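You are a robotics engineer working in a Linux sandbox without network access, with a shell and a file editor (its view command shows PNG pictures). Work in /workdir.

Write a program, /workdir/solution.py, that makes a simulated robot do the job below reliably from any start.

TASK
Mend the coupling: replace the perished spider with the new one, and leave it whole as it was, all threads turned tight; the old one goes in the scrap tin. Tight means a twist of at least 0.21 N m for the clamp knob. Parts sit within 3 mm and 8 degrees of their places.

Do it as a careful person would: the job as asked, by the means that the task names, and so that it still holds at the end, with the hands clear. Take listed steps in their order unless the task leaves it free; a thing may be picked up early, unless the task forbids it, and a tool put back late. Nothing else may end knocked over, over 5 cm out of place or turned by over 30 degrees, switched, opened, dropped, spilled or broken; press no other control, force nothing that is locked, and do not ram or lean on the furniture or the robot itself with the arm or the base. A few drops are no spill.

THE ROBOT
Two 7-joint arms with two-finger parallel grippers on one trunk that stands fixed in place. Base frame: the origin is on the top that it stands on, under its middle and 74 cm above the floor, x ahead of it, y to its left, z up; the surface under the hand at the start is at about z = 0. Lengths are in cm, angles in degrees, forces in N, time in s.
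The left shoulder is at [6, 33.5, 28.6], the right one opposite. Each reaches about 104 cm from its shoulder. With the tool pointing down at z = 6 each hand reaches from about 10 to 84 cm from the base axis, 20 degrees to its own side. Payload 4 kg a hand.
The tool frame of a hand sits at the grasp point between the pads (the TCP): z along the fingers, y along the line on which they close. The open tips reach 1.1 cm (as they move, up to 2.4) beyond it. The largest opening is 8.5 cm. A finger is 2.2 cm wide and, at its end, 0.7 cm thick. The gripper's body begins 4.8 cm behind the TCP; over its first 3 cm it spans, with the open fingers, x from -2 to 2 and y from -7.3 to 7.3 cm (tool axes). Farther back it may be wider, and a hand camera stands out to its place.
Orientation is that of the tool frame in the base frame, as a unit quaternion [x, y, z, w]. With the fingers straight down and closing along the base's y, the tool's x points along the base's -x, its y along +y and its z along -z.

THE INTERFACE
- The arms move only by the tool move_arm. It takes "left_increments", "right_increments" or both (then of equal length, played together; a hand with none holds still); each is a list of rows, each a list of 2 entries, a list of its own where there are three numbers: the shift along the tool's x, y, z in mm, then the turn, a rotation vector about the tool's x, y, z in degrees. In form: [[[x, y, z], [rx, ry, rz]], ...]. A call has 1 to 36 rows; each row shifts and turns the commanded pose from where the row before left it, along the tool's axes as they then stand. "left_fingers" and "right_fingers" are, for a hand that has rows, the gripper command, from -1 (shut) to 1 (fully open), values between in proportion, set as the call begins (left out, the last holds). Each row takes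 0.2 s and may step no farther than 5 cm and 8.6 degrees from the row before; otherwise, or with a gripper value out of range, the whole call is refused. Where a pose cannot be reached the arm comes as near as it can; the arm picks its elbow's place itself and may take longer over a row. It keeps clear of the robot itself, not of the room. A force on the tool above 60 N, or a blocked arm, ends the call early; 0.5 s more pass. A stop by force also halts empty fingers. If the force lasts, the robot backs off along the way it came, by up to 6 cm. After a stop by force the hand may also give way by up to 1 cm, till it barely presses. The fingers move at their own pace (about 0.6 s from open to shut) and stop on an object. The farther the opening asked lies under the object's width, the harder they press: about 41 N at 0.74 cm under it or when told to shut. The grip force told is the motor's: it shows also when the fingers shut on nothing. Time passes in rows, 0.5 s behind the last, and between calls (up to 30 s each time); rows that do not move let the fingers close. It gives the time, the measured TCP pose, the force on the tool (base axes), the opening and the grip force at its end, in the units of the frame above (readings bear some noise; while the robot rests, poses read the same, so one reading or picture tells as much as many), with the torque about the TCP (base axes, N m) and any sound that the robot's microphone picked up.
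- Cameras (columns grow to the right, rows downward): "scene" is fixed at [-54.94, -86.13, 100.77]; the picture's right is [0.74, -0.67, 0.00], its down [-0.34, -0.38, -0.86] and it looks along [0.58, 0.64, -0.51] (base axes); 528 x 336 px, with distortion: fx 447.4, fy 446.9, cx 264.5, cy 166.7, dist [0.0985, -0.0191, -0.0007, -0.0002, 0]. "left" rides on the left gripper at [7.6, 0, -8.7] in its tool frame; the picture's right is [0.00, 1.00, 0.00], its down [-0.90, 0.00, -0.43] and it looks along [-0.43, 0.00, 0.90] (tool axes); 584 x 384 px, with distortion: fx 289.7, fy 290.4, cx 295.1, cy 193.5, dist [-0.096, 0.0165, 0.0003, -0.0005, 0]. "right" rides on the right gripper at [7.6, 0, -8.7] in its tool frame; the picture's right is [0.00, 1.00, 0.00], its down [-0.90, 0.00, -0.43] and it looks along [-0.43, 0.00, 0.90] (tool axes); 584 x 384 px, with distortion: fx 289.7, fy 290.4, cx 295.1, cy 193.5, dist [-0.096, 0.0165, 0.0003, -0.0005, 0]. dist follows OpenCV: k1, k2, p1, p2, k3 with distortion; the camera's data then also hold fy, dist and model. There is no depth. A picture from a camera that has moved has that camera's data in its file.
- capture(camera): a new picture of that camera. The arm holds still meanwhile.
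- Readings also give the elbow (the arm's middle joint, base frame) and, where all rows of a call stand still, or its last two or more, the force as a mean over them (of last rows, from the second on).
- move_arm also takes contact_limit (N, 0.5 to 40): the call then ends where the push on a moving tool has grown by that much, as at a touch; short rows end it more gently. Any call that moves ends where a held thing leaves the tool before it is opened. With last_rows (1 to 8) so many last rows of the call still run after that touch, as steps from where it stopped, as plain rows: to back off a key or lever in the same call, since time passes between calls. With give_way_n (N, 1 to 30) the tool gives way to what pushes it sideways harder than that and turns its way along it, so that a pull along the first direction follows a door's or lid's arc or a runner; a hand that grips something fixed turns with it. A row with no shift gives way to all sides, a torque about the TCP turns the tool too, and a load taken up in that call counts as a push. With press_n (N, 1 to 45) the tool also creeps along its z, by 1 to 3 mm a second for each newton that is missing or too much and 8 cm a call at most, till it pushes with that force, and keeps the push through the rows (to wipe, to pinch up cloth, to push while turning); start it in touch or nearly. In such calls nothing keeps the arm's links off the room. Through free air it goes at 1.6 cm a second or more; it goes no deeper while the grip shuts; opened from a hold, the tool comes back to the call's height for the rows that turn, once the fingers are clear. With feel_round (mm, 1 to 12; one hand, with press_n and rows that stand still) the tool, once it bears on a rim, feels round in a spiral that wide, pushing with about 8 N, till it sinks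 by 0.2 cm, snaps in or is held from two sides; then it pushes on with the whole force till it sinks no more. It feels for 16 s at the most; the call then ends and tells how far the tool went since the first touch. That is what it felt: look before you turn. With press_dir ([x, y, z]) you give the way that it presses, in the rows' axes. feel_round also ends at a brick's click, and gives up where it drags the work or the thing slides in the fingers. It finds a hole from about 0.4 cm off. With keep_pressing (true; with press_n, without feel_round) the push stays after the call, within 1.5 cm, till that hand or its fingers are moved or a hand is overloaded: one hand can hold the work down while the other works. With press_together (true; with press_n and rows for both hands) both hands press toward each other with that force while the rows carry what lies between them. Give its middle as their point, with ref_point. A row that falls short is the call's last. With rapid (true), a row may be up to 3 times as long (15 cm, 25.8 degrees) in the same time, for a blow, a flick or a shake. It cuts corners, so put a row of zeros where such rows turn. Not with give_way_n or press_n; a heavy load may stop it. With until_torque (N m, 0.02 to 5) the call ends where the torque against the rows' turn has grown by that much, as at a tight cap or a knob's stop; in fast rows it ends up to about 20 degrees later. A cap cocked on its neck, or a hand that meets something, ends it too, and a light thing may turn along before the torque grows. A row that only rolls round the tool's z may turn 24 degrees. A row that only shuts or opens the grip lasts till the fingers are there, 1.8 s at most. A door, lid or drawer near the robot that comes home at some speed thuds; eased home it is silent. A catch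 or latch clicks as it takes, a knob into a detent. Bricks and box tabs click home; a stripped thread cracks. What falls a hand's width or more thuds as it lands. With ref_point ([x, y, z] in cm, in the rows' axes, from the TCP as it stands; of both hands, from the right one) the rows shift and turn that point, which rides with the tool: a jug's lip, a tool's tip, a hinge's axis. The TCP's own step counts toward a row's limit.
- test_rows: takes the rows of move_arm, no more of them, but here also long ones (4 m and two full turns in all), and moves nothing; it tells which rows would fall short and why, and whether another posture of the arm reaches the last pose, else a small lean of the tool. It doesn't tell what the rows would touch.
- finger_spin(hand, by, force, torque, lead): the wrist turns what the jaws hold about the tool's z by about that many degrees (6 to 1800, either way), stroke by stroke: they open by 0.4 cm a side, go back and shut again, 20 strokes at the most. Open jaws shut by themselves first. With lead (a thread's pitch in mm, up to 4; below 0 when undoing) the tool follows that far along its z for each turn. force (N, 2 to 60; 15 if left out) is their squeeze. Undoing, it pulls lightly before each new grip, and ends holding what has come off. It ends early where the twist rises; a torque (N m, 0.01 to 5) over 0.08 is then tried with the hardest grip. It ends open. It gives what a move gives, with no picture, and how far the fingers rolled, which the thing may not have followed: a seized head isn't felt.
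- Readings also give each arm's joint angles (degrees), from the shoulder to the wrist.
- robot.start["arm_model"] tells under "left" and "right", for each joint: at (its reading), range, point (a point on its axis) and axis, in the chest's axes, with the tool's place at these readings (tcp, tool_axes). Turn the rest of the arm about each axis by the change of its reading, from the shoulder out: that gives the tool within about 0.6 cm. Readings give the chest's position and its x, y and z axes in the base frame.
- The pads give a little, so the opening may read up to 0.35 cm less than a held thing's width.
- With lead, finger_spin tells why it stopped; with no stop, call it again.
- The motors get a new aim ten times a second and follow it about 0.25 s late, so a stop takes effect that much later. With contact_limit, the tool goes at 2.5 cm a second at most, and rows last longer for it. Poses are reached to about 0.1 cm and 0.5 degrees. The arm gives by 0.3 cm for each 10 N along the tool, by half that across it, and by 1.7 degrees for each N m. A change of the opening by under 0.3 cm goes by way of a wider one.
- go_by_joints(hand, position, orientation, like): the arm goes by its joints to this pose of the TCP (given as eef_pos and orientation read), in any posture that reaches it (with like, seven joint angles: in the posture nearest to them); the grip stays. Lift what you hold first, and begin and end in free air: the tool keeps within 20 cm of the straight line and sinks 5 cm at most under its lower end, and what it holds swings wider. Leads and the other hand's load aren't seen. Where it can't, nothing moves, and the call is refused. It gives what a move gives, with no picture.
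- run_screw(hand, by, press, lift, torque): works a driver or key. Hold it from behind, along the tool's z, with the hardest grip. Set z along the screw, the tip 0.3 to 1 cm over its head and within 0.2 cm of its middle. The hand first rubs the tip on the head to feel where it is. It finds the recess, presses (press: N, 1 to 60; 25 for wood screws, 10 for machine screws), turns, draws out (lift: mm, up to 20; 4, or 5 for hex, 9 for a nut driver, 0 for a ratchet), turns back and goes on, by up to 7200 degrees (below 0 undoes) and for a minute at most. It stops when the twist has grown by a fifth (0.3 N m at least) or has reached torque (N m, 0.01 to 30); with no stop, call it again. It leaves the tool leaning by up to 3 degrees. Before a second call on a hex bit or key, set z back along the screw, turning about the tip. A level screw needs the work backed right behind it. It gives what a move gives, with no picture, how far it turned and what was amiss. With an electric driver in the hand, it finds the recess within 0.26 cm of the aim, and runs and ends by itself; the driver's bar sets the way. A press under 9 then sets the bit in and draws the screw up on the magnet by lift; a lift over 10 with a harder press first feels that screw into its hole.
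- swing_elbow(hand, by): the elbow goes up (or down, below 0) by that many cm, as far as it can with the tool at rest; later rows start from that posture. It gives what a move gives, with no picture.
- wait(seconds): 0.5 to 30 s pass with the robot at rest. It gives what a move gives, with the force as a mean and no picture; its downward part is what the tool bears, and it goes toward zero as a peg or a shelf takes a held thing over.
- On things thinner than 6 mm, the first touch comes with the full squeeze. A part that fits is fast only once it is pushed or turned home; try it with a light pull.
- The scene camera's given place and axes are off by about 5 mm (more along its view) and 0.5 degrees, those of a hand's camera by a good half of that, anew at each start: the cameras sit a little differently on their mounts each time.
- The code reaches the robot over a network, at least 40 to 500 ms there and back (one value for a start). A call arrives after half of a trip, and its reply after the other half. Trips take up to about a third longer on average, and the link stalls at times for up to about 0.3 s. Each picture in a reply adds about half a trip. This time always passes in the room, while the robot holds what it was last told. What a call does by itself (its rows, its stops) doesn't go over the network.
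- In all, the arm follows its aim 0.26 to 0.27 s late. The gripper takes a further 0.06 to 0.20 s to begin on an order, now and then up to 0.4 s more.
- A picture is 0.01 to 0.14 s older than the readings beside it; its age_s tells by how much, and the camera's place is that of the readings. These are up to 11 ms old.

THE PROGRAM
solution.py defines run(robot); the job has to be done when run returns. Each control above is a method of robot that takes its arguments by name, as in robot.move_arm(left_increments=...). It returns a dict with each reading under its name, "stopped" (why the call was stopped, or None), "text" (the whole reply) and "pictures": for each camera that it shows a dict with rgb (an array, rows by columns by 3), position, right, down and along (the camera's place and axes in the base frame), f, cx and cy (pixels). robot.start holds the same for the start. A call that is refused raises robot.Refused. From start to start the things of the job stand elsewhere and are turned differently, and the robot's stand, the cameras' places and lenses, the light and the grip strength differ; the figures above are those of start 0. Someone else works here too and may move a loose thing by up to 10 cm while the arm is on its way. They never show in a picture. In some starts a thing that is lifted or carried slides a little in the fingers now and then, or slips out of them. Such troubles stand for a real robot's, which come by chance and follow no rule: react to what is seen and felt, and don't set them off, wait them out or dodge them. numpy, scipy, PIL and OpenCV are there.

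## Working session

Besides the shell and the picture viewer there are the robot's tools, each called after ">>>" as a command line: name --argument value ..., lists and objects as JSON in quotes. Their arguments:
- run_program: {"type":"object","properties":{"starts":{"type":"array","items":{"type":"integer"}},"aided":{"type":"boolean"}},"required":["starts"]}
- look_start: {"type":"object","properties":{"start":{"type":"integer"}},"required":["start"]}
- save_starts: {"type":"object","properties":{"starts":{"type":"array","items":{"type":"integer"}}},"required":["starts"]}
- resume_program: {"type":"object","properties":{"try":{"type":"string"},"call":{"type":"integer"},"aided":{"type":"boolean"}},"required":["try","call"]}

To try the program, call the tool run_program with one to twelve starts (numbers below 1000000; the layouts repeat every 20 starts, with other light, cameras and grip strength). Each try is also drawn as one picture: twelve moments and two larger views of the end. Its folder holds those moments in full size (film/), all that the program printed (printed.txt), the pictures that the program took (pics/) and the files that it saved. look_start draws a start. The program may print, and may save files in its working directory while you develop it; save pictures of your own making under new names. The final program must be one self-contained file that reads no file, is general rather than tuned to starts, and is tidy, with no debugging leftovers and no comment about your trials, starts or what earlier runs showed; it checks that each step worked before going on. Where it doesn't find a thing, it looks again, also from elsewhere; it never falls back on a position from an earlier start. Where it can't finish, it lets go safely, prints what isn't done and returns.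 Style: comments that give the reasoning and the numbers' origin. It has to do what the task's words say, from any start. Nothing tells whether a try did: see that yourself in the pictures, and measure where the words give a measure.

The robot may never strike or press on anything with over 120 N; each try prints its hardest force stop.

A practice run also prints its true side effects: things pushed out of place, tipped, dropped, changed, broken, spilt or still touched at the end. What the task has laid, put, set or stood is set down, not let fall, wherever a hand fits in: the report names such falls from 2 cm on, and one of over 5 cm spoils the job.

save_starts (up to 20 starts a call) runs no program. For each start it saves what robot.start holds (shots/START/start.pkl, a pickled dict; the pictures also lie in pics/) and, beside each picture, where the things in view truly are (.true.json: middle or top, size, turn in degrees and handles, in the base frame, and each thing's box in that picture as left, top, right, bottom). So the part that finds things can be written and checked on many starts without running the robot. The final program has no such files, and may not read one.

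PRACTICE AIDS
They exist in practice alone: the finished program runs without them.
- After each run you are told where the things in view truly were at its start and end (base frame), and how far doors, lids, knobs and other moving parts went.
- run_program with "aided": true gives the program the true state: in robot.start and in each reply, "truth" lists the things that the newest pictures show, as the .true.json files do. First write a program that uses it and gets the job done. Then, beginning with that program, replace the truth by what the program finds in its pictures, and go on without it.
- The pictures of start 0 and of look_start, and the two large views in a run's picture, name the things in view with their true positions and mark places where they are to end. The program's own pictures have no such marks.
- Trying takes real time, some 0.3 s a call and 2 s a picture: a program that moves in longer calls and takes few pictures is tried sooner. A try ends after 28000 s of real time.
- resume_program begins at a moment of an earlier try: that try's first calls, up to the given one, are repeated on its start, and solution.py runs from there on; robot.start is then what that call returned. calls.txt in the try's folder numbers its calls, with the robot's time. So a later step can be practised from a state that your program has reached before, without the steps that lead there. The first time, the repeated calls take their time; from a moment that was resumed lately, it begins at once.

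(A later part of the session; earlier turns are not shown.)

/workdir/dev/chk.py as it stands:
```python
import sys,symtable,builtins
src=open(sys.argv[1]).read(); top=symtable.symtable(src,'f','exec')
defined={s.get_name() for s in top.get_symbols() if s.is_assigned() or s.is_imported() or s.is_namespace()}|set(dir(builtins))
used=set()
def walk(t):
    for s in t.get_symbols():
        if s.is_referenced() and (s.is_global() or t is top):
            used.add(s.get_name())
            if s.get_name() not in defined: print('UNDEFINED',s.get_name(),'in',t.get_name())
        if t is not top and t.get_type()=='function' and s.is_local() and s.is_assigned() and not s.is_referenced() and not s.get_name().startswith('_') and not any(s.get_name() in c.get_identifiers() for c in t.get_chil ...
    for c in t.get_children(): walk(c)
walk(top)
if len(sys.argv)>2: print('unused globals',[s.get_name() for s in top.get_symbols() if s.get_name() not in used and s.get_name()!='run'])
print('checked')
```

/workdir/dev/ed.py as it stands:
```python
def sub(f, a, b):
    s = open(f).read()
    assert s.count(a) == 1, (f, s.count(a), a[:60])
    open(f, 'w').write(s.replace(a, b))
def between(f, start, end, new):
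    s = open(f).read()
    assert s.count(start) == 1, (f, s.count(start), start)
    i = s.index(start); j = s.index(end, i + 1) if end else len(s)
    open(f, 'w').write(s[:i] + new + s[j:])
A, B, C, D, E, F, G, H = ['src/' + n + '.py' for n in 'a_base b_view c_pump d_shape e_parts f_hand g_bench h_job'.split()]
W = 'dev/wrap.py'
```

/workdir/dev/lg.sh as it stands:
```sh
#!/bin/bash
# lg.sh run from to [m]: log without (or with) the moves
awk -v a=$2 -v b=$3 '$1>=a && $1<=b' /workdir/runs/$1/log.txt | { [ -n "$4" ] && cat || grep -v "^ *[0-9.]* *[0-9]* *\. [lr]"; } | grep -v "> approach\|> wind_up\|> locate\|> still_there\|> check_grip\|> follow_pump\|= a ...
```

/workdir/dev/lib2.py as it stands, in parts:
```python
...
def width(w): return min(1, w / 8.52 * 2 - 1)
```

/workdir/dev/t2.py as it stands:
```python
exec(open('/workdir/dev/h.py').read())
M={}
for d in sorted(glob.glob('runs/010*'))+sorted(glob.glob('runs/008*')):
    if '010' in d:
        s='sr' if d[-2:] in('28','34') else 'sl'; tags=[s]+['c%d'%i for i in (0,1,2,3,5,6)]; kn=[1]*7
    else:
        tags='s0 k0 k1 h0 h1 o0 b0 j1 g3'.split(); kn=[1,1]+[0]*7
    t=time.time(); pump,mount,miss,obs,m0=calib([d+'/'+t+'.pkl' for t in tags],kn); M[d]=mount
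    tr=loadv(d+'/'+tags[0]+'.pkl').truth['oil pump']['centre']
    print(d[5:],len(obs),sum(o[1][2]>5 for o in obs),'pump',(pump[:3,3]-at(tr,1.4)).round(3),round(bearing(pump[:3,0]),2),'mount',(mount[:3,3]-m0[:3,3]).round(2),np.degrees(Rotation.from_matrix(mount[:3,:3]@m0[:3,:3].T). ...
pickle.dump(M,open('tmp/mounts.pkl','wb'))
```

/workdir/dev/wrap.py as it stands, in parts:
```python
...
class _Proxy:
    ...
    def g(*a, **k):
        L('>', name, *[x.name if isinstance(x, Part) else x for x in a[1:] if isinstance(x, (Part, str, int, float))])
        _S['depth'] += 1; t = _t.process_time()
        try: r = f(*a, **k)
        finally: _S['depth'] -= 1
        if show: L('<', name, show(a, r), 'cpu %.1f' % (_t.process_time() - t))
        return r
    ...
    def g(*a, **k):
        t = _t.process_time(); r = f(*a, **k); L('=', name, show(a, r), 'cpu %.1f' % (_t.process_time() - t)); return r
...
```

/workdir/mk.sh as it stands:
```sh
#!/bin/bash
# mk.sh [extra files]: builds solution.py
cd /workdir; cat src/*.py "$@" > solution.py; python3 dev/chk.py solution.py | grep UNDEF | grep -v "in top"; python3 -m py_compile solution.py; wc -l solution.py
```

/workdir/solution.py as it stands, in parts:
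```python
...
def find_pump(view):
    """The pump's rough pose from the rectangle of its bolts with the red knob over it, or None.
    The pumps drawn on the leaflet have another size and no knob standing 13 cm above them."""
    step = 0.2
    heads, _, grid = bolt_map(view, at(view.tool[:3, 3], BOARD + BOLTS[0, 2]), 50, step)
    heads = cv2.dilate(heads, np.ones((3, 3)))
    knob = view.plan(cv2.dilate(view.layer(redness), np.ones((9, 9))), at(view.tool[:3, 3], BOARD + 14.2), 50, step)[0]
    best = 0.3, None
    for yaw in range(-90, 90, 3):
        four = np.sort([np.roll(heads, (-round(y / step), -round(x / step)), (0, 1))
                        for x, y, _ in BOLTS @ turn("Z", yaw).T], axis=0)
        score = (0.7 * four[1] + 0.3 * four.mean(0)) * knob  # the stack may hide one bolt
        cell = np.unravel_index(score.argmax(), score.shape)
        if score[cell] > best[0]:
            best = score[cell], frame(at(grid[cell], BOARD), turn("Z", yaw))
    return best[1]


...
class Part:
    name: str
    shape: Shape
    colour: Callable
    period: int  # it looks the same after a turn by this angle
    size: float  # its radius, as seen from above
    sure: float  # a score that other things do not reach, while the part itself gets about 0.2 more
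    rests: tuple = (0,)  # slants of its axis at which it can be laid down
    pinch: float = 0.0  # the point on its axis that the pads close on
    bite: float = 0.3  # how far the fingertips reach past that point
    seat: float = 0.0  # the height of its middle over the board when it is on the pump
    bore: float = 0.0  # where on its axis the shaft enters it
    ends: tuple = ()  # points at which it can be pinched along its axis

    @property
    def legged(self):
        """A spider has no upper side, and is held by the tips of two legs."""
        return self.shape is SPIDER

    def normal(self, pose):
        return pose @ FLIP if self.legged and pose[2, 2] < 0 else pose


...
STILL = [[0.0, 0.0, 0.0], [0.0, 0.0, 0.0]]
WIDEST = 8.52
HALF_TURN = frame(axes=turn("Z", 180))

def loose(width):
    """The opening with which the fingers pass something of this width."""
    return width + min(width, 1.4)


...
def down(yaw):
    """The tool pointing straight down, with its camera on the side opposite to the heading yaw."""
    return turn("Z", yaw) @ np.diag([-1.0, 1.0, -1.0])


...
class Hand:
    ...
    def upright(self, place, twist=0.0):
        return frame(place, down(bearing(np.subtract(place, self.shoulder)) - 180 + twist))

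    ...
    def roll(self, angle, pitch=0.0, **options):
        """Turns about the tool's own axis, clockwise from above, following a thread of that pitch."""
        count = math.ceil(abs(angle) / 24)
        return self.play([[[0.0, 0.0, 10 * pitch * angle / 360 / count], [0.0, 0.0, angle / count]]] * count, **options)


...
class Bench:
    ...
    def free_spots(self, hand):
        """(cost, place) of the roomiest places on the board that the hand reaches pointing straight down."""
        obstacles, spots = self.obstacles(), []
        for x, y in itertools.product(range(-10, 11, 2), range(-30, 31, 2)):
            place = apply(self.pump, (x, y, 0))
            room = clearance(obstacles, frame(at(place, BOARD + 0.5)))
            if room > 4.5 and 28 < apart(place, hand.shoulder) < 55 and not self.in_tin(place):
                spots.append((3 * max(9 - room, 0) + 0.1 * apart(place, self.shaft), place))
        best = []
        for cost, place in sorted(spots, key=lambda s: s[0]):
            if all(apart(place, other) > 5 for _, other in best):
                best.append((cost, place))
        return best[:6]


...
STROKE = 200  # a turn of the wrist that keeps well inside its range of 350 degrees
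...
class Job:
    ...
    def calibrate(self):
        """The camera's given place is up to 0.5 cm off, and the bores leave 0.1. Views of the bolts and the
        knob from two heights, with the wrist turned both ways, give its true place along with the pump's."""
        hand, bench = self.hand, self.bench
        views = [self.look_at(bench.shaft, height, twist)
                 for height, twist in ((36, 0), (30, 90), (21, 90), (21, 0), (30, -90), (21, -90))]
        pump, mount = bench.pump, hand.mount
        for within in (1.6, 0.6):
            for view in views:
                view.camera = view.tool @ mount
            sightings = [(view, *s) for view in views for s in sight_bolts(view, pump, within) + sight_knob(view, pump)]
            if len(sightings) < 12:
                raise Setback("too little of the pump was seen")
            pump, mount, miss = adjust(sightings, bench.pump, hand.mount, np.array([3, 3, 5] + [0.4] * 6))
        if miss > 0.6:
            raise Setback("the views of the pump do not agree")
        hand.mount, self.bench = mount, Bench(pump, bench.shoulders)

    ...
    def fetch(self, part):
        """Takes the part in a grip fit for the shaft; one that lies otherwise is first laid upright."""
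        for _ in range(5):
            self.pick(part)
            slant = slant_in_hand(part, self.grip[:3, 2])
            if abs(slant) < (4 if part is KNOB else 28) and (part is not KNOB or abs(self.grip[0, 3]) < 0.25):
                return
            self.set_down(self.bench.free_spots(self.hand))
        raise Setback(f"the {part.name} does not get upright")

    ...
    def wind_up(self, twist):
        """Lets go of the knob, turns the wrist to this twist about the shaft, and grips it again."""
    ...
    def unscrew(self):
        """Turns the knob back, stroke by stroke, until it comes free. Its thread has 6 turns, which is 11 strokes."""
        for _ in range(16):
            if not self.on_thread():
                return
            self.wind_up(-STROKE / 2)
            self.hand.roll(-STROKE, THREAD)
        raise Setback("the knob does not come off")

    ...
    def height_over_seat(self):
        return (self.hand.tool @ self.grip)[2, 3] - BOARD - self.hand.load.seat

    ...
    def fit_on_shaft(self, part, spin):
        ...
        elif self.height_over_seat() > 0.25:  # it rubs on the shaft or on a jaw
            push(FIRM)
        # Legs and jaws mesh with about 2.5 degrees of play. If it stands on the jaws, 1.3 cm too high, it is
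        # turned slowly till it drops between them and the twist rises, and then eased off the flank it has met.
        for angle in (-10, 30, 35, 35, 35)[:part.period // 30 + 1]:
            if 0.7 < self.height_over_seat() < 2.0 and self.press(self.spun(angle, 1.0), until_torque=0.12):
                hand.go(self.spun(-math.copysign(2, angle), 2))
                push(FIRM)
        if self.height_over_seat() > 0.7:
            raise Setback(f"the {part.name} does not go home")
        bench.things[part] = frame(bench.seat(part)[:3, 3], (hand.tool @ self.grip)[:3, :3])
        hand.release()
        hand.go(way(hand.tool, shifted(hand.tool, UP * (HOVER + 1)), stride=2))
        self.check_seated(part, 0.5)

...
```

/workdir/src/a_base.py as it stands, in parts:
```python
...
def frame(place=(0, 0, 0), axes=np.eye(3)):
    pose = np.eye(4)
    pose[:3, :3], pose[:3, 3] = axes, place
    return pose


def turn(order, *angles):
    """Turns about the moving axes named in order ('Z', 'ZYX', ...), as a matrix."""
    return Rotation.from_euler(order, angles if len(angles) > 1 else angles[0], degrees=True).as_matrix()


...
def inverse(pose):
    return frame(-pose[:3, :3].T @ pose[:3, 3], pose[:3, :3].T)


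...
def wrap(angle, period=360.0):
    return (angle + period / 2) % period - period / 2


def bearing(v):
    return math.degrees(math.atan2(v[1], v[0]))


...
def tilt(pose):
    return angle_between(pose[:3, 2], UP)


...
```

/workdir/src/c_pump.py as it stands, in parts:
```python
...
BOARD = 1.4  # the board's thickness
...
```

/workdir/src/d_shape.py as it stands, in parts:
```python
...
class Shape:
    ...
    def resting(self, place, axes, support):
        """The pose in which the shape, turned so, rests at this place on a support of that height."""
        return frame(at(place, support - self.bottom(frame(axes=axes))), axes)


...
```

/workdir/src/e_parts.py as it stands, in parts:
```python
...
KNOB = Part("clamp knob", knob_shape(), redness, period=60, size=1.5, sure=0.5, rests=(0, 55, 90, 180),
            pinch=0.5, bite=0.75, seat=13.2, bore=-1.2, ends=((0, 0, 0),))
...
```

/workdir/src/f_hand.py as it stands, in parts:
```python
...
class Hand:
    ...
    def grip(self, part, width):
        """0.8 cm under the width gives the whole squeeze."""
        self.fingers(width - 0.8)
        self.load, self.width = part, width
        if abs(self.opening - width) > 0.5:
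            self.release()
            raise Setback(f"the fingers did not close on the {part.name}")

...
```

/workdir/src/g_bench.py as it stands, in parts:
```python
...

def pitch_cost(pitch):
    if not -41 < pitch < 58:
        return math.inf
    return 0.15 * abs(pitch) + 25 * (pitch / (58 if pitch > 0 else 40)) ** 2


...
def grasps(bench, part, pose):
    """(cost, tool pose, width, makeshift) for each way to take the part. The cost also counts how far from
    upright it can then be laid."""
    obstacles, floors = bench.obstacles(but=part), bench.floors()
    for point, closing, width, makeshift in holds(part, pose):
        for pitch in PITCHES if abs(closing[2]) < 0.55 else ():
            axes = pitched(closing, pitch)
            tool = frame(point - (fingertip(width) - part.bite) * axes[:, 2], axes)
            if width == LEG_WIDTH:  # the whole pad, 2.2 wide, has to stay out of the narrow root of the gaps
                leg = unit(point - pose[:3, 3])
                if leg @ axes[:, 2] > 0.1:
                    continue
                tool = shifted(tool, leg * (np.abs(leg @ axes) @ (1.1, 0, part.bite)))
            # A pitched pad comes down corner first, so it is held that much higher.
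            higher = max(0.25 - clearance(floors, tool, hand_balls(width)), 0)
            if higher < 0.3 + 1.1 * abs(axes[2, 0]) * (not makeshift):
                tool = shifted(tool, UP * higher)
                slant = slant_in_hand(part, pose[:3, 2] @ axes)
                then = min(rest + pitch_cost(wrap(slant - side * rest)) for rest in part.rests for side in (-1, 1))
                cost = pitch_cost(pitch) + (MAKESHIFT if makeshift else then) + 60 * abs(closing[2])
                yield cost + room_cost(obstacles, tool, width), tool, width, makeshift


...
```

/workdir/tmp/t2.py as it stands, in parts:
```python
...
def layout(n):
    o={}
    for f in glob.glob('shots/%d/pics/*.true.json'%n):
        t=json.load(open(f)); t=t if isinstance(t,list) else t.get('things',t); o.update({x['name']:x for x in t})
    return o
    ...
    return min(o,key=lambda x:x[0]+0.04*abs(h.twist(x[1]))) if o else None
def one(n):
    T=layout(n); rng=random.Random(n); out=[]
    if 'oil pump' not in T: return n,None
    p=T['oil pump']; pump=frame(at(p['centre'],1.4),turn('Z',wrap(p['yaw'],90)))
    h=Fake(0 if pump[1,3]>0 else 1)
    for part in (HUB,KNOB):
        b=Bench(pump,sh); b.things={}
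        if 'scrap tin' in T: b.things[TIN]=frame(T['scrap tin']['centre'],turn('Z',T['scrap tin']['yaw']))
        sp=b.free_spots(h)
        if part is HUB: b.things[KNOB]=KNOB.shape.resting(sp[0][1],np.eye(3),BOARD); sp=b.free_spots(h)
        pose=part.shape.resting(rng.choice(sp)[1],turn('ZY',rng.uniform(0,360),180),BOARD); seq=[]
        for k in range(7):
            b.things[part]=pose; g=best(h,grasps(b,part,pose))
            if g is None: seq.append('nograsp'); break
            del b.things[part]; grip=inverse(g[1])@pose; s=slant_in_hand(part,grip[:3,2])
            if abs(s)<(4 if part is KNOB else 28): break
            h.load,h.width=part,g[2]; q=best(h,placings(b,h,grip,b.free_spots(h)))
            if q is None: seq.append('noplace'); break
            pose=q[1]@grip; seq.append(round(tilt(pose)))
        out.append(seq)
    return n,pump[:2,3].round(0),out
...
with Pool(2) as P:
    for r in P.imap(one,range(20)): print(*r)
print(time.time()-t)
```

View /workdir/tmp/ends.png

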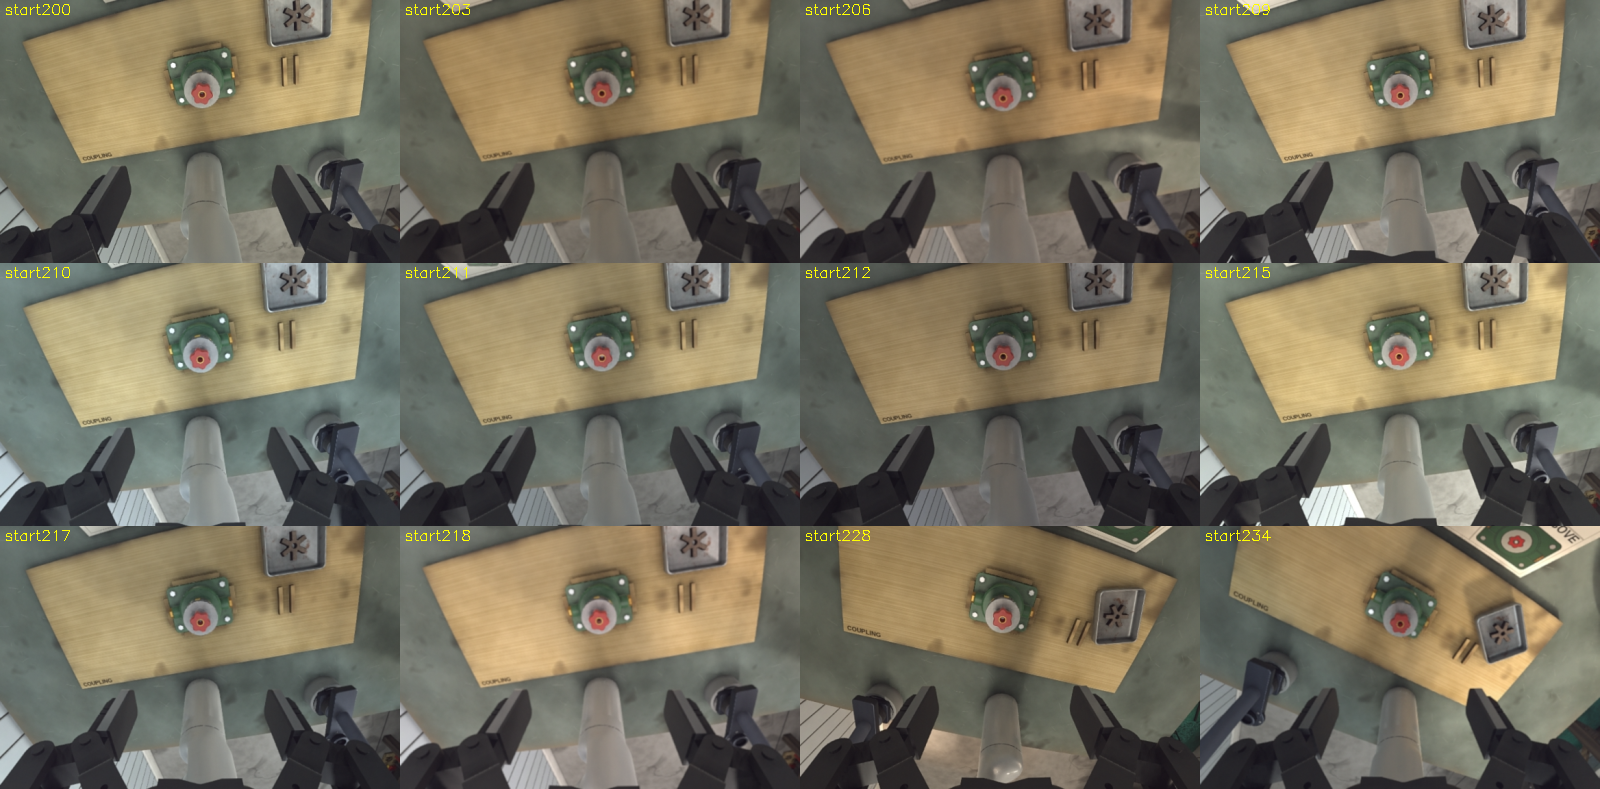

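```bash
cd /workdir; cat > tmp/e.py <<'EOF'
exec(open('dev/ed.py').read())
sub(C, '''    best = 0.3, None
''', '''    best = 0.3, None  # a bolt that is plainly seen scores over 0.4, bare paint or wood next to nothing
''')
sub(E, '''    pinch: float = 0.0  # the point on its axis that the pads close on
''', '''    pinch: float = 0.0  # the point on its axis that the pads close on
''')
sub(F, '''WIDEST = 8.52
''', '''WIDEST = 8.52  # the gripper's opening at the command 1
''')
sub(F, '''    """The opening with which the fingers pass something of this width."""''',
       '''    """The opening with which the fingers pass something of this width: 0.7 cm a side covers the errors of
    sight and of the arm."""''')
sub(F, '''        """Turns about the tool's own axis, clockwise from above, following a thread of that pitch."""''',
       '''        """Turns about the tool's own axis, clockwise from above, following a thread of that pitch. The robot
        takes 24 degrees a row."""''')
sub(G, '''        """(cost, place) of the roomiest places on the board that the hand reaches pointing straight down."""''',
       '''        """(cost, place) of the roomiest places on the board that the hand reaches pointing straight down, as it
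        does from 28 to 55 cm from its shoulder. The fingers, open round the hub, need 4.5 cm."""''')
sub(H, '''            if len(sightings) < 12:
''', '''            if len(sightings) < 12:  # of 30 at the most; the 9 unknowns need at least 5
''')
sub(H, '''        if miss > 0.6:
''', '''        if miss > 0.6:  # twice the scatter of a sighting
''')
sub(H, '''        """Takes the part in a grip fit for the shaft; one that lies otherwise is first laid upright."""''',
       '''        """Takes the part in a grip fit for the shaft; one that lies otherwise is first laid upright. The knob has
        to turn with the wrist, so it must sit in line with it; for the others the hand may lean."""''')
sub(H, '''        if self.height_over_seat() > 0.7:
            raise''', '''        if self.height_over_seat() > 0.7:  # half a jaw's height
            raise''')
sub(H, '''        for _ in range(16):
            self.wind_up(STROKE / 2)
''', '''        for _ in range(16):  # running free takes under 0.05 N m, so 0.1 marks the place where it begins to bear
            self.wind_up(STROKE / 2)
''')
EOF
python3 tmp/e.py; ./mk.sh; awk 'length>120{print FILENAME":"FNR": "length": "$0}' src/*.py; grep -n "#\|\"\"\"" solution.py | grep -i "start\|trial\|run \|runs\|test\|debug\|earlier\|todo" ; ./mk.sh dev/wrap.py dev/drop.py
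```

```text
1616 solution.py
148:            # The pad (2.2 wide, 3.8 long), then the links that run from its back to the palm.
348:        """Evenly spaced points along a closed line that runs anticlockwise, with direction and outward normal."""
421:    """An edge's strength across the direction (nx, ny); edges that run another way count for little."""
500:    shrink = max(1, round(scale / 8))  # a step of about 1.3 mm is fine enough to start a fit
677:    """The step by which nudged() takes start to goal."""
688:    both ends. sweep is the change of yaw, where it is not to be the shortest."""
755:        """A quick first test: by the arm model, the wrist gets 24.3 to 73.4 cm from the shoulder. It is never
774:        """Runs the rows and returns why they were stopped, if they were."""
1096:        """Each step starts from wherever its part is, so after a setback it is simply begun again."""
1196:        # The hand that starts farther out has shown that there is room on its side, so it looks first.
1740 solution.py
```

>>> run_program --starts '[34,11,2,8]' --aided true

```text
start 34: the program ran to its end; ended at 3603 s after 988 calls; force stops 0; side effects: none; picture: runs/024_start34/film.png
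truly, at the start (base frame, cm): new spider middle [21.1, -33.2, 2.1], turned 103.0 degrees; pulley hub middle [29.5, -21.0, 11.3], turned -90.0 degrees; clamp knob middle [29.5, -21.0, 14.6], turned -90.0 degrees; perished spider middle [29.5, -21.0, 9.9], turned -90.0 degrees; cpl scrap top [35.3, -43.9, 1.8], turned 50.0 degrees; lid middle [62.5, -58.0, 17.3], turned -90.0 degrees; scrap tin middle [35.3, -43.9, 2.8], turned 50.0 degrees; coupling leaflet middle [56.8, -19.9, 13.3], turned -90.0 degrees; oil pump middle [29.5, -21.0, 7.8], turned -90.0 degrees; spray can middle [62.5, -58.0, 8.9], turned -90.0 degrees
truly, at the end (base frame, cm): new spider middle [29.5, -21.0, 9.9], turned 150.0 degrees; pulley hub middle [29.2, 44.3, 2.6], turned 179.0 degrees; clamp knob middle [37.6, -4.9, 2.6], turned -171.0 degrees; perished spider middle [35.3, -43.9, 2.5], turned 165.0 degrees; cpl scrap top [35.3, -43.9, 1.8], turned 50.0 degrees; flask cup middle [61.5, 37.0, 23.2], turned -90.0 degrees; oil pump middle [29.5, -21.0, 7.8], turned -90.0 degrees; coupling board middle [29.5, -21.0, 1.3], turned -90.0 degrees; vacuum flask middle [61.5, 37.0, 12.7], turned -90.0 degrees; coupling leaflet middle [56.8, -19.9, 13.3], turned -90.0 degrees; scrap tin middle [35.3, -43.9, 2.8], turned 50.0 degrees; enamel mug middle [57.5, 26.0, 4.0], turned -140.0 degrees
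[228] DROP clamp knob from [20.5 -7.1 18.5] lean 21
[233] Trying again: the clamp knob has left the fingers.
[242]   lies  TRUE [22.2, -5.0, 2.9] yaw -42.0 tilt 90 seen [22.27 -5.    2.88] yaw -41.2 tilt 89.8
[314] DROP pulley hub from [20.1 -6.6 18.9] lean 21
[319] Trying again: the pulley hub has left the fingers.
[545]   lies  TRUE [29.0, 3.5, 3.5] yaw -21.0 tilt 180 seen [28.98  3.44  3.32] yaw 159.0 tilt 180.0
[648] DROP perished spider from [ 35.3 -43.9   9.3] lean 0
[652] Trying again: the perished spider has left the fingers.
[661]   lies  TRUE [35.3, -44.0, 2.5] yaw -136.0 tilt 0 seen [ 35.33 -43.97   2.56] yaw 13.6 tilt 0.0
[686] DROP perished spider from [ 35.4 -43.9  13.8] lean 6
[690] Trying again: the perished spider has left the fingers.
[698]   lies  TRUE [34.1, -41.1, 3.7] yaw -156.0 tilt 147 seen [ 34.12 -41.05   3.58] yaw 49.5 tilt 31.8
[821] DROP pulley hub from [33.4  6.1 19. ] lean 22
[826] Trying again: the pulley hub has left the fingers.
[1210]   lies  TRUE [29.2, 44.3, 2.6] yaw 179.0 tilt 74 seen NO
[1210] Trying again: the pulley hub is not in sight.
[1479] Trying again: the pulley hub is not in sight.
[1754] Trying again: the pulley hub is not in sight.
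[2112] Trying again: the pulley hub is not in sight.
[2360] Trying again: the pulley hub is not in sight.
[2670] Trying again: the pulley hub is not in sight.
[2982] Trying again: the pulley hub is not in sight.
[3253] Trying again: the pulley hub is not in sight.
[3599] Trying again: the pulley hub is not in sight.
[3602] Not done: fit the pulley hub; screw the clamp knob tight; check the scrap tin; bring the hand clear.
[3602] calls 988 views 271 cpu 3219

start 11: the program ran to its end; ended at 1288 s after 581 calls; force stops 0; side effects: cpl worn was dropped, not set down; picture: runs/024_start11/film.png
truly, at the start (base frame, cm): new spider middle [24.8, 3.0, 2.1], turned 131.0 degrees; pulley hub middle [29.5, 29.0, 11.3], turned -90.0 degrees; clamp knob middle [29.5, 29.0, 14.6], turned -90.0 degrees; perished spider middle [29.5, 29.0, 9.9], turned -90.0 degrees; cpl scrap top [38.0, 9.0, 1.8], turned -90.0 degrees; lid middle [62.5, -8.0, 17.3], turned -90.0 degrees; scrap tin middle [38.0, 9.0, 2.8], turned -90.0 degrees; spray can middle [62.5, -8.0, 8.9], turned -90.0 degrees; oil pump middle [29.5, 29.0, 7.8], turned -90.0 degrees; ear defenders middle [56.5, -24.0, 4.1], turned -110.0 degrees; coupling board middle [29.5, 29.0, 1.3], turned -90.0 degrees; coupling leaflet middle [56.6, 33.6, 13.3], turned -91.0 degrees
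truly, at the end (base frame, cm): new spider middle [29.5, 29.0, 9.9], turned 149.0 degrees; pulley hub middle [29.5, 29.1, 11.3], turned 149.0 degrees; clamp knob middle [29.5, 29.0, 14.6], turned -107.0 degrees; perished spider middle [38.1, 8.8, 2.5], turned -150.0 degrees; cpl scrap top [38.0, 9.0, 1.8], turned -90.0 degrees; oil pump middle [29.5, 29.0, 7.8], turned -90.0 degrees; coupling board middle [29.5, 29.0, 1.3], turned -90.0 degrees; lid middle [62.5, -8.0, 17.3], turned -90.0 degrees; coupling leaflet middle [56.6, 33.6, 13.3], turned -91.0 degrees; ear defenders middle [56.5, -24.0, 4.1], turned -110.0 degrees; scrap tin middle [38.0, 9.0, 2.8], turned -90.0 degrees; spray can middle [62.5, -8.0, 8.9], turned -90.0 degrees
[277] DROP clamp knob from [30.2 36.5 18.3] lean 2
[283] Trying again: the clamp knob has left the fingers.
[291]   lies  TRUE [31.0, 41.4, 2.6] yaw 69.0 tilt 180 seen [30.97 41.36  2.58] yaw 9.3 tilt 180.0
[326] DROP clamp knob from [30.6 42.8 19.3] lean 19
[332] Trying again: the clamp knob has left the fingers.
[343]   lies  TRUE [24.6, 44.7, 2.7] yaw 131.0 tilt 55 seen [24.55 44.68  2.69] yaw 39.9 tilt 57.7
[484] DROP perished spider from [34.8 17.4 18.9] lean 23
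[491] Trying again: the perished spider has left the fingers.
[502]   lies  TRUE [40.7, 21.3, 2.1] yaw 173.0 tilt 180 seen [40.74 21.36  2.05] yaw 23.2 tilt 0.0
[538] DROP perished spider from [37.3  8.7 19. ] lean 23
[544] Trying again: the perished spider has left the fingers.
[554]   lies  TRUE [37.1, 8.4, 2.5] yaw -141.0 tilt 180 seen [37.11  8.39  2.5 ] yaw 9.5 tilt 0.0
[687] DROP pulley hub from [29.  29.1 20.7] lean 22
[693] Trying again: the pulley hub has left the fingers.
[704]   lies  TRUE [25.7, 19.8, 4.0] yaw 102.0 tilt 57 seen [25.76 19.63  4.03] yaw 28.6 tilt 58.2
[766] DROP pulley hub from [30.  31.4 19.3] lean 6
[771] Trying again: the pulley hub has left the fingers.
[832]   lies  TRUE [20.5, 52.6, 4.0] yaw 154.0 tilt 74 seen [20.43 52.58  4.02] yaw 136.2 tilt 74.4
[1270] The knob is tightened to 0.37 N m.
[1287] The coupling is mended.
[1287] calls 581 views 90 cpu 281

start 2: the program ran to its end; ended at 1147 s after 585 calls; force stops 0; side effects: none; picture: runs/024_start2/film.png
truly, at the start (base frame, cm): new spider middle [24.7, 0.6, 2.1], turned 122.0 degrees; pulley hub middle [34.5, 24.0, 11.3], turned -90.0 degrees; clamp knob middle [34.5, 24.0, 14.6], turned -90.0 degrees; perished spider middle [34.5, 24.0, 9.9], turned -90.0 degrees; cpl scrap top [41.9, 2.9, 1.8], turned 47.0 degrees; scrap tin middle [41.9, 2.9, 2.8], turned 47.0 degrees; lid middle [67.5, -13.0, 17.3], turned -90.0 degrees; oil pump middle [34.5, 24.0, 7.8], turned -90.0 degrees; spray can middle [67.5, -13.0, 8.9], turned -90.0 degrees; coupling board middle [34.5, 24.0, 1.3], turned -90.0 degrees; coupling leaflet middle [62.5, 24.8, 13.3], turned -88.0 degrees; ear defenders middle [61.5, -29.0, 4.1], turned -110.0 degrees
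truly, at the end (base frame, cm): new spider middle [34.5, 24.0, 9.9], turned 150.0 degrees; pulley hub middle [34.5, 24.0, 11.3], turned 30.0 degrees; clamp knob middle [34.5, 24.0, 14.6], turned -107.0 degrees; perished spider middle [41.9, 2.8, 2.5], turned 45.0 degrees; cpl scrap top [42.0, 2.8, 1.8], turned 46.0 degrees; oil pump middle [34.5, 24.0, 7.8], turned -90.0 degrees; coupling board middle [34.5, 24.0, 1.3], turned -90.0 degrees; coupling leaflet middle [62.5, 24.8, 13.3], turned -88.0 degrees; lid middle [67.5, -13.0, 17.3], turned -90.0 degrees; scrap tin middle [42.0, 2.8, 2.8], turned 46.0 degrees; ear defenders middle [61.5, -29.0, 4.1], turned -110.0 degrees
[256] DROP clamp knob from [34.5 24.9 18.4] lean 1
[261] Trying again: the clamp knob has left the fingers.
[313]   lies  TRUE [35.8, 58.9, 2.8] yaw -174.0 tilt 57 seen [35.78 58.92  2.58] yaw 5.6 tilt 58.4
[354] DROP clamp knob from [36.5 52.1  7.9] lean 0
[359] Trying again: the clamp knob has left the fingers.
[369]   lies  TRUE [34.2, 52.3, 2.9] yaw 86.0 tilt 90 seen [34.16 52.24  2.87] yaw -76.5 tilt 89.2
[451] DROP pulley hub from [34.5 28.7 20.5] lean 13
[456] Trying again: the pulley hub has left the fingers.
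[508]   lies  TRUE [36.4, 42.5, 3.5] yaw -67.0 tilt 0 seen [36.4  42.52  3.41] yaw 53.5 tilt 0.0
[581] DROP perished spider from [36.9 18.3 18.8] lean 24
[586] Trying again: the perished spider has left the fingers.
[596]   lies  TRUE [32.5, 10.2, 2.1] yaw -41.0 tilt 180 seen [32.47 10.07  1.98] yaw 49.1 tilt 0.0
[627] DROP perished spider from [35.7  7.7 18.9] lean 24
[633] Trying again: the perished spider has left the fingers.
[642]   lies  TRUE [35.0, 9.8, 2.1] yaw -36.0 tilt 180 seen [34.96  9.86  2.  ] yaw 53.9 tilt 0.0
[754] DROP pulley hub from [32.7 44.2 20.6] lean 2
[759] Trying again: the pulley hub has left the fingers.
[768]   lies  TRUE [24.8, 47.5, 3.5] yaw 102.0 tilt 180 seen [24.72 47.57  3.47] yaw 161.8 tilt 180.0
[1132] The knob is tightened to 0.43 N m.
[1147] The coupling is mended.
[1147] calls 585 views 97 cpu 191

start 8: the program ran to its end; ended at 1582 s after 761 calls; force stops 0; side effects: cpl worn was dropped, not set down; picture: runs/024_start8/film.png
truly, at the start (base frame, cm): new spider middle [28.5, -38.2, 2.1], turned 76.0 degrees; pulley hub middle [34.5, -26.0, 11.3], turned -90.0 degrees; clamp knob middle [34.5, -26.0, 14.6], turned -90.0 degrees; perished spider middle [34.5, -26.0, 9.9], turned -90.0 degrees; cpl scrap top [38.5, -51.1, 1.8], turned 19.0 degrees; scrap tin middle [38.5, -51.1, 2.8], turned 19.0 degrees; oil pump middle [34.5, -26.0, 7.8], turned -90.0 degrees; coupling leaflet middle [61.9, -29.5, 13.3], turned -91.0 degrees; lid middle [67.5, -63.0, 17.3], turned -90.0 degrees; coupling board middle [34.5, -26.0, 1.3], turned -90.0 degrees
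truly, at the end (base frame, cm): new spider middle [34.4, -26.1, 9.9], turned 90.0 degrees; pulley hub middle [34.4, -26.1, 11.3], turned 150.0 degrees; clamp knob middle [34.5, -26.0, 14.6], turned 160.0 degrees; perished spider middle [38.4, -51.2, 2.5], turned 76.0 degrees; cpl scrap top [38.5, -51.1, 1.8], turned 19.0 degrees; oil pump middle [34.5, -26.0, 7.8], turned -90.0 degrees; coupling board middle [34.5, -26.0, 1.3], turned -90.0 degrees; flask cup middle [66.5, 32.0, 23.2], turned -90.0 degrees; coupling leaflet middle [61.9, -29.5, 13.3], turned -91.0 degrees; vacuum flask middle [66.5, 32.0, 12.7], turned -90.0 degrees; scrap tin middle [38.5, -51.1, 2.8], turned 19.0 degrees; enamel mug middle [62.5, 21.0, 4.0], turned -140.0 degrees
[224] DROP clamp knob from [ 24.4 -12.    9.1] lean 0
[228] Trying again: the clamp knob has left the fingers.
[237]   lies  TRUE [24.5, -12.0, 2.6] yaw -119.0 tilt 0 seen [ 24.5  -11.99   2.57] yaw 0.1 tilt 0.0
[301] DROP pulley hub from [ 41.8 -10.7  20.6] lean 23
[306] Trying again: the pulley hub has left the fingers.
[518]   lies  TRUE [29.2, 0.2, 3.5] yaw 159.0 tilt 180 seen [29.23  0.19  3.48] yaw 99.5 tilt 180.0
[563] DROP pulley hub from [37.4  0.1 20.3] lean 10
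[568] Trying again: the pulley hub has left the fingers.
[576]   lies  TRUE [37.1, -2.3, 4.0] yaw 161.0 tilt 74 seen [37.12 -2.38  3.95] yaw -19.5 tilt 73.9
[664] DROP perished spider from [ 38.9 -51.3  18.8] lean 18
[669] Trying again: the perished spider has left the fingers.
[678]   lies  TRUE [40.5, -48.8, 2.5] yaw -128.0 tilt 180 seen [ 40.55 -48.79   2.34] yaw 21.8 tilt 0.0
[714] Trying again: the perished spider has to be laid in the open first.
[724] DROP perished spider from [ 32.5 -19.3  20.5] lean 1
[728] Trying again: the perished spider has left the fingers.
[737]   lies  TRUE [30.4, -18.1, 2.7] yaw -136.0 tilt 165 seen [ 30.37 -18.09   2.72] yaw 14.8 tilt 15.1
[812] DROP new spider from [ 30.6 -34.1  18.6] lean 7
[817] Trying again: the new spider has left the fingers.
[826]   lies  TRUE [30.5, -34.9, 2.6] yaw 102.0 tilt 12 seen [ 30.55 -34.97   2.55] yaw 11.3 tilt 11.4
[854] DROP new spider from [ 30.5 -35.1  10. ] lean 0
[857] Trying again: the new spider has left the fingers.
[868]   lies  TRUE [30.6, -35.2, 2.6] yaw 102.0 tilt 11 seen [ 30.56 -35.19   2.55] yaw 11.9 tilt 10.9
[979] DROP clamp knob from [ 33.5 -24.5  18.5] lean 15
[983] Trying again: the clamp knob has left the fingers.
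[1014]   lies  TRUE [26.6, -8.4, 2.6] yaw 95.0 tilt 180 seen [26.54 -8.39  2.59] yaw 154.8 tilt 180.0
[1234] Trying again: the clamp knob does not get upright.
[1568] The knob is tightened to 0.45 N m.
[1582] The coupling is mended.
[1582] calls 761 views 132 cpu 411
```

```bash
cd /workdir; W=175 dev/lg.sh 024_start8 1010 1400 | grep "< inspect\|< check_grip\|PRINT\|< approach.*(\|< still_there" | cut -c1-175
```

```text
1014.2 474 < inspect True [26.54 -8.39 2.59] yaw 154.8 tilt 180.0 TRUE [26.6, -8.4, 2.6] yaw 95.0 tilt 180
1014.2 474 PRINT lies TRUE [26.6, -8.4, 2.6] yaw 95.0 tilt 180 seen [26.54 -8.39 2.59] yaw 154.8 tilt 180.0
1022.1 476 < approach [27.09 -7.74 4.21] lean [-24.43 20.67] (3.0, False)
1023.8 478 < still_there True [26.5 -8.48 2.51] yaw 155.4 tilt 180.0 TRUE [26.6, -8.4, 2.6] yaw 95.0 tilt 180
1038.4 485 < check_grip grip [0.04 0. 1.63] axis [ 0.53 -0. 0.85] world [26.46 -8.48 5.66] yaw 155.6 tilt 179.7 TRUE [26.5, -8.4, 5.6] yaw 95.0 tilt 180
1060.4 497 < inspect True [ 24.58 -11.94 2.47] yaw 30.5 tilt 180.0 TRUE [24.6, -12.0, 2.6] yaw 91.0 tilt 180
1068.0 499 < approach [ 25.32 -11.5 4.21] lean [-16.26 27.56] (3.0, False)
1069.2 501 < still_there True [ 24.57 -12.01 2.53] yaw 31.4 tilt 180.0 TRUE [24.6, -12.0, 2.6] yaw 91.0 tilt 180
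1084.8 509 < check_grip grip [0.05 0. 1.91] axis [ 0.53 -0.02 0.85] world [ 24.51 -12.11 5.76] yaw 29.9 tilt 179.0 TRUE [24.6, -12.0, 5.8] yaw 91.0 tilt 180
1107.3 521 < inspect True [ 24.53 -11.88 2.59] yaw 165.4 tilt 180.0 TRUE [24.6, -11.9, 2.6] yaw 105.0 tilt 180
1115.1 523 < approach [ 25.14 -11.26 4.21] lean [-22.8 22.45] (3.0, False)
1116.1 525 < still_there True [ 24.52 -11.93 2.52] yaw 164.6 tilt 180.0 TRUE [24.6, -11.9, 2.6] yaw 105.0 tilt 180
1130.3 532 < check_grip grip [0.09 0. 1.88] axis [ 0.53 -0. 0.85] world [ 24.46 -12.01 5.69] yaw 165.0 tilt 179.9 TRUE [24.5, -11.9, 5.7] yaw 105.0 tilt 180
1149.5 544 < inspect True [ 24.52 -11.87 2.72] yaw 165.1 tilt 180.0 TRUE [24.5, -11.9, 2.6] yaw 105.0 tilt 180
1157.2 546 < approach [ 25.13 -11.27 4.21] lean [-22.68 22.58] (3.0, False)
1158.6 548 < still_there True [ 24.49 -11.93 2.53] yaw 164.8 tilt 180.0 TRUE [24.5, -11.9, 2.6] yaw 105.0 tilt 180
1172.8 554 < check_grip grip [0.01 0.01 1.61] axis [0.53 0. 0.85] world [ 24.57 -12. 5.6 ] yaw 106.2 tilt 179.9 TRUE [24.6, -11.9, 5.6] yaw 105.0 tilt 180
1192.3 566 < inspect True [ 24.44 -11.92 2.67] yaw 164.9 tilt 180.0 TRUE [24.4, -11.9, 2.6] yaw 104.0 tilt 180
1199.9 568 < approach [ 25.05 -11.31 4.21] lean [-22.6 22.66] (3.0, False)
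1200.9 570 < still_there True [ 24.37 -12. 2.5 ] yaw 163.3 tilt 180.0 TRUE [24.4, -11.9, 2.6] yaw 104.0 tilt 180
1215.4 577 < check_grip grip [-0.1 0. 1.67] axis [ 0.53 -0.02 0.85] world [ 24.36 -12.03 5.56] yaw 162.8 tilt 179.3 TRUE [24.4, -11.9, 5.5] yaw 104.0 tilt 180
1234.3 589 < inspect True [ 24.52 -11.94 2.62] yaw 165.5 tilt 180.0 TRUE [24.5, -12.0, 2.6] yaw 105.0 tilt 180
1234.3 589 PRINT Trying again: the clamp knob does not get upright.
1242.7 591 < approach [ 25.26 -11.51 4.21] lean [-16.22 27.59] (3.0, False)
1244.4 593 < still_there True [ 24.41 -12.07 2.5 ] yaw 165.9 tilt 180.0 TRUE [24.5, -12.0, 2.6] yaw 105.0 tilt 180
1258.5 599 < check_grip grip [0.15 0.01 1.79] axis [ 0.53 -0. 0.85] world [ 24.44 -12.02 5.6 ] yaw 104.8 tilt 179.9 TRUE [24.6, -12.0, 5.6] yaw 105.0 tilt 180
1280.2 611 < inspect True [ 24.45 -12.06 2.5 ] yaw -179.9 tilt 180.0 TRUE [24.5, -12.0, 2.6] yaw 120.0 tilt 180
1289.3 613 < approach [ 25.2 -11.63 4.21] lean [-16.07 27.67] (3.0, False)
1290.5 615 < still_there True [ 24.35 -12.09 2.49] yaw 180.0 tilt 180.0 TRUE [24.5, -12.0, 2.6] yaw 120.0 tilt 180
1305.5 622 < check_grip grip [ 0.11 -0. 1.81] axis [ 0.53 -0.01 0.85] world [ 24.3 -12.04 5.67] yaw 119.5 tilt 179.3 TRUE [24.4, -12.0, 5.7] yaw 120.0 tilt 180
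1326.8 634 < inspect True [ 24.5 -12.05 2.44] yaw -166.8 tilt 180.0 TRUE [24.5, -12.0, 2.6] yaw 134.0 tilt 180
1336.8 636 < approach [ 25.26 -11.34 4.13] lean [-27.37 29.17] (3.0, False)
1338.0 638 < still_there True [ 24.35 -12.22 2.43] yaw -165.8 tilt 180.0 TRUE [24.5, -12.0, 2.6] yaw 134.0 tilt 180
1350.8 643 < check_grip grip [0.35 0.01 1.8 ] axis [ 0.64 -0.01 0.77] world [ 24.41 -12.21 5.55] yaw -168.7 tilt 179.3 TRUE [24.5, -12.2, 5.5] yaw 134.0 tilt 180
1380.2 658 < inspect True [32.42 -1.9 2.83] yaw 107.5 tilt 91.8 TRUE [32.4, -1.9, 2.9] yaw 104.0 tilt 90
1389.9 660 < approach [33.92 -1.54 4.13] lean [-9.38 38.89] (3.0, False)
1391.8 662 < still_there True [32.42 -1.86 2.92] yaw 104.2 tilt 88.3 TRUE [32.4, -1.9, 2.9] yaw 104.0 tilt 90
```

```bash
cd /workdir; cat > tmp/e.py <<'EOF'
exec(open('dev/ed.py').read())
sub(G, '''def pitch_cost(pitch):
    if not -41 < pitch < 58:
''', '''def pitch_cost(pitch, spare=0):
    if not spare - 41 < pitch < 58 - spare:
''')
sub(G, '''    upright it can then be laid."""''', '''    upright it can then be laid, with 3 degrees of pitch to spare in case it shifts between the pads."""''')
sub(G, 'pitch_cost(wrap(slant - side * rest)) for rest', 'pitch_cost(wrap(slant - side * rest), 3) for rest')
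EOF
python3 tmp/e.py; ./mk.sh; awk 'length>120{print FILENAME":"FNR": "length": "$0}' src/*.py
python3 - <<'EOF'
s=open('tmp/t2.py').read()
s=s.replace("grip=inverse(g[1])@pose;","grip=inverse(g[1])@pose; grip=frame(grip[:3,3],turn('Y',rng.uniform(-2,2))@grip[:3,:3]);")
s=s.replace("pose=q[1]@grip; seq.append(round(tilt(pose)))","""pose=q[1]@grip; t=round(tilt(pose)); t2=rng.choice({88:[90,81,74],100:[81,90,100]}.get(t,[t]))
            if t2!=t: pose=part.shape.resting(pose[:3,3],turn('ZY',bearing(pose[:3,2]),t2),BOARD)
            seq.append(t2)""")
s=s.replace("def one(n):\n    T=layout(n)","def one(n):\n    T=layout([0,2,8,14][n%4])").replace("    if 'oil pump' not in T: return n,None\n","    T.setdefault('oil pump',dict(centre=(29.5,-21),yaw=-90))\n")
s=s.replace("rng.uniform(0,360),180)","rng.uniform(0,360),180 if n<20 else rng.choice([55,90] if part is KNOB else [74,81,90]))").replace("range(20))","range(40))")
open('tmp/t2.py','w').write(s)
EOF
OMP_NUM_THREADS=1 python3 tmp/t2.py | sed 's/  */ /g' | paste - - 
```

```text
1616 solution.py
0 [30. 29.] [[90, 0], [90, 0]]	1 [34. 24.] [[81, 0], [90, 55, 0]]
2 [ 34. -26.] [[81, 0], [90, 0]]	3 [ 30. -21.] [[100, 74, 0], [90, 0]]
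4 [30. 29.] [[90, 0], [90, 0]]	5 [34. 24.] [[100, 74, 0], [90, 55, 0]]
6 [ 34. -26.] [[90, 90, 0], [90, 55, 0]]	7 [ 30. -21.] [[81, 0], [90, 0]]
8 [30. 29.] [[81, 0], [90, 0]]	9 [34. 24.] [[81, 0], [90, 55, 0]]
10 [ 34. -26.] [[81, 0], [90, 55, 0]]	11 [ 30. -21.] [[90, 74, 0], [90, 0]]
12 [30. 29.] [[90, 0], [90, 0]]	13 [34. 24.] [[81, 0], [90, 55, 0]]
14 [ 34. -26.] [[100, 81, 0], [90, 55, 0]]	15 [ 30. -21.] [[81, 0], [90, 0]]
16 [30. 29.] [[81, 0], [90, 0]]	17 [34. 24.] [[90, 0], [90, 55, 0]]
18 [ 34. -26.] [[81, 0], [90, 0]]	19 [ 30. -21.] [[81, 0], [90, 0]]
20 [30. 29.] [[0], [0]]	21 [34. 24.] [[0], [0]]
22 [ 34. -26.] [[0], [55, 0]]	23 [ 30. -21.] [[0], [0]]
24 [30. 29.] [[90, 0], [0]]	25 [34. 24.] [[0], [55, 0]]
26 [ 34. -26.] [[74, 0], [0]]	27 [ 30. -21.] [[], [55, 0]]
28 [30. 29.] [[0], [0]]	29 [34. 24.] [[0], [0]]
30 [ 34. -26.] [[0], [0]]	31 [ 30. -21.] [[], [0]]
32 [30. 29.] [[0], [55, 0]]	33 [34. 24.] [[], [0]]
34 [ 34. -26.] [[0], [0]]	35 [ 30. -21.] [[0], [55, 0]]
36 [30. 29.] [[0], [0]]	37 [34. 24.] [[0], [0]]
38 [ 34. -26.] [[0], [0]]	39 [ 30. -21.] [[0], [55, 0]]
119.36661672592163	
```

```bash
cd /workdir; ./mk.sh dev/wrap.py dev/drop.py
```

```text
1740 solution.py
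```

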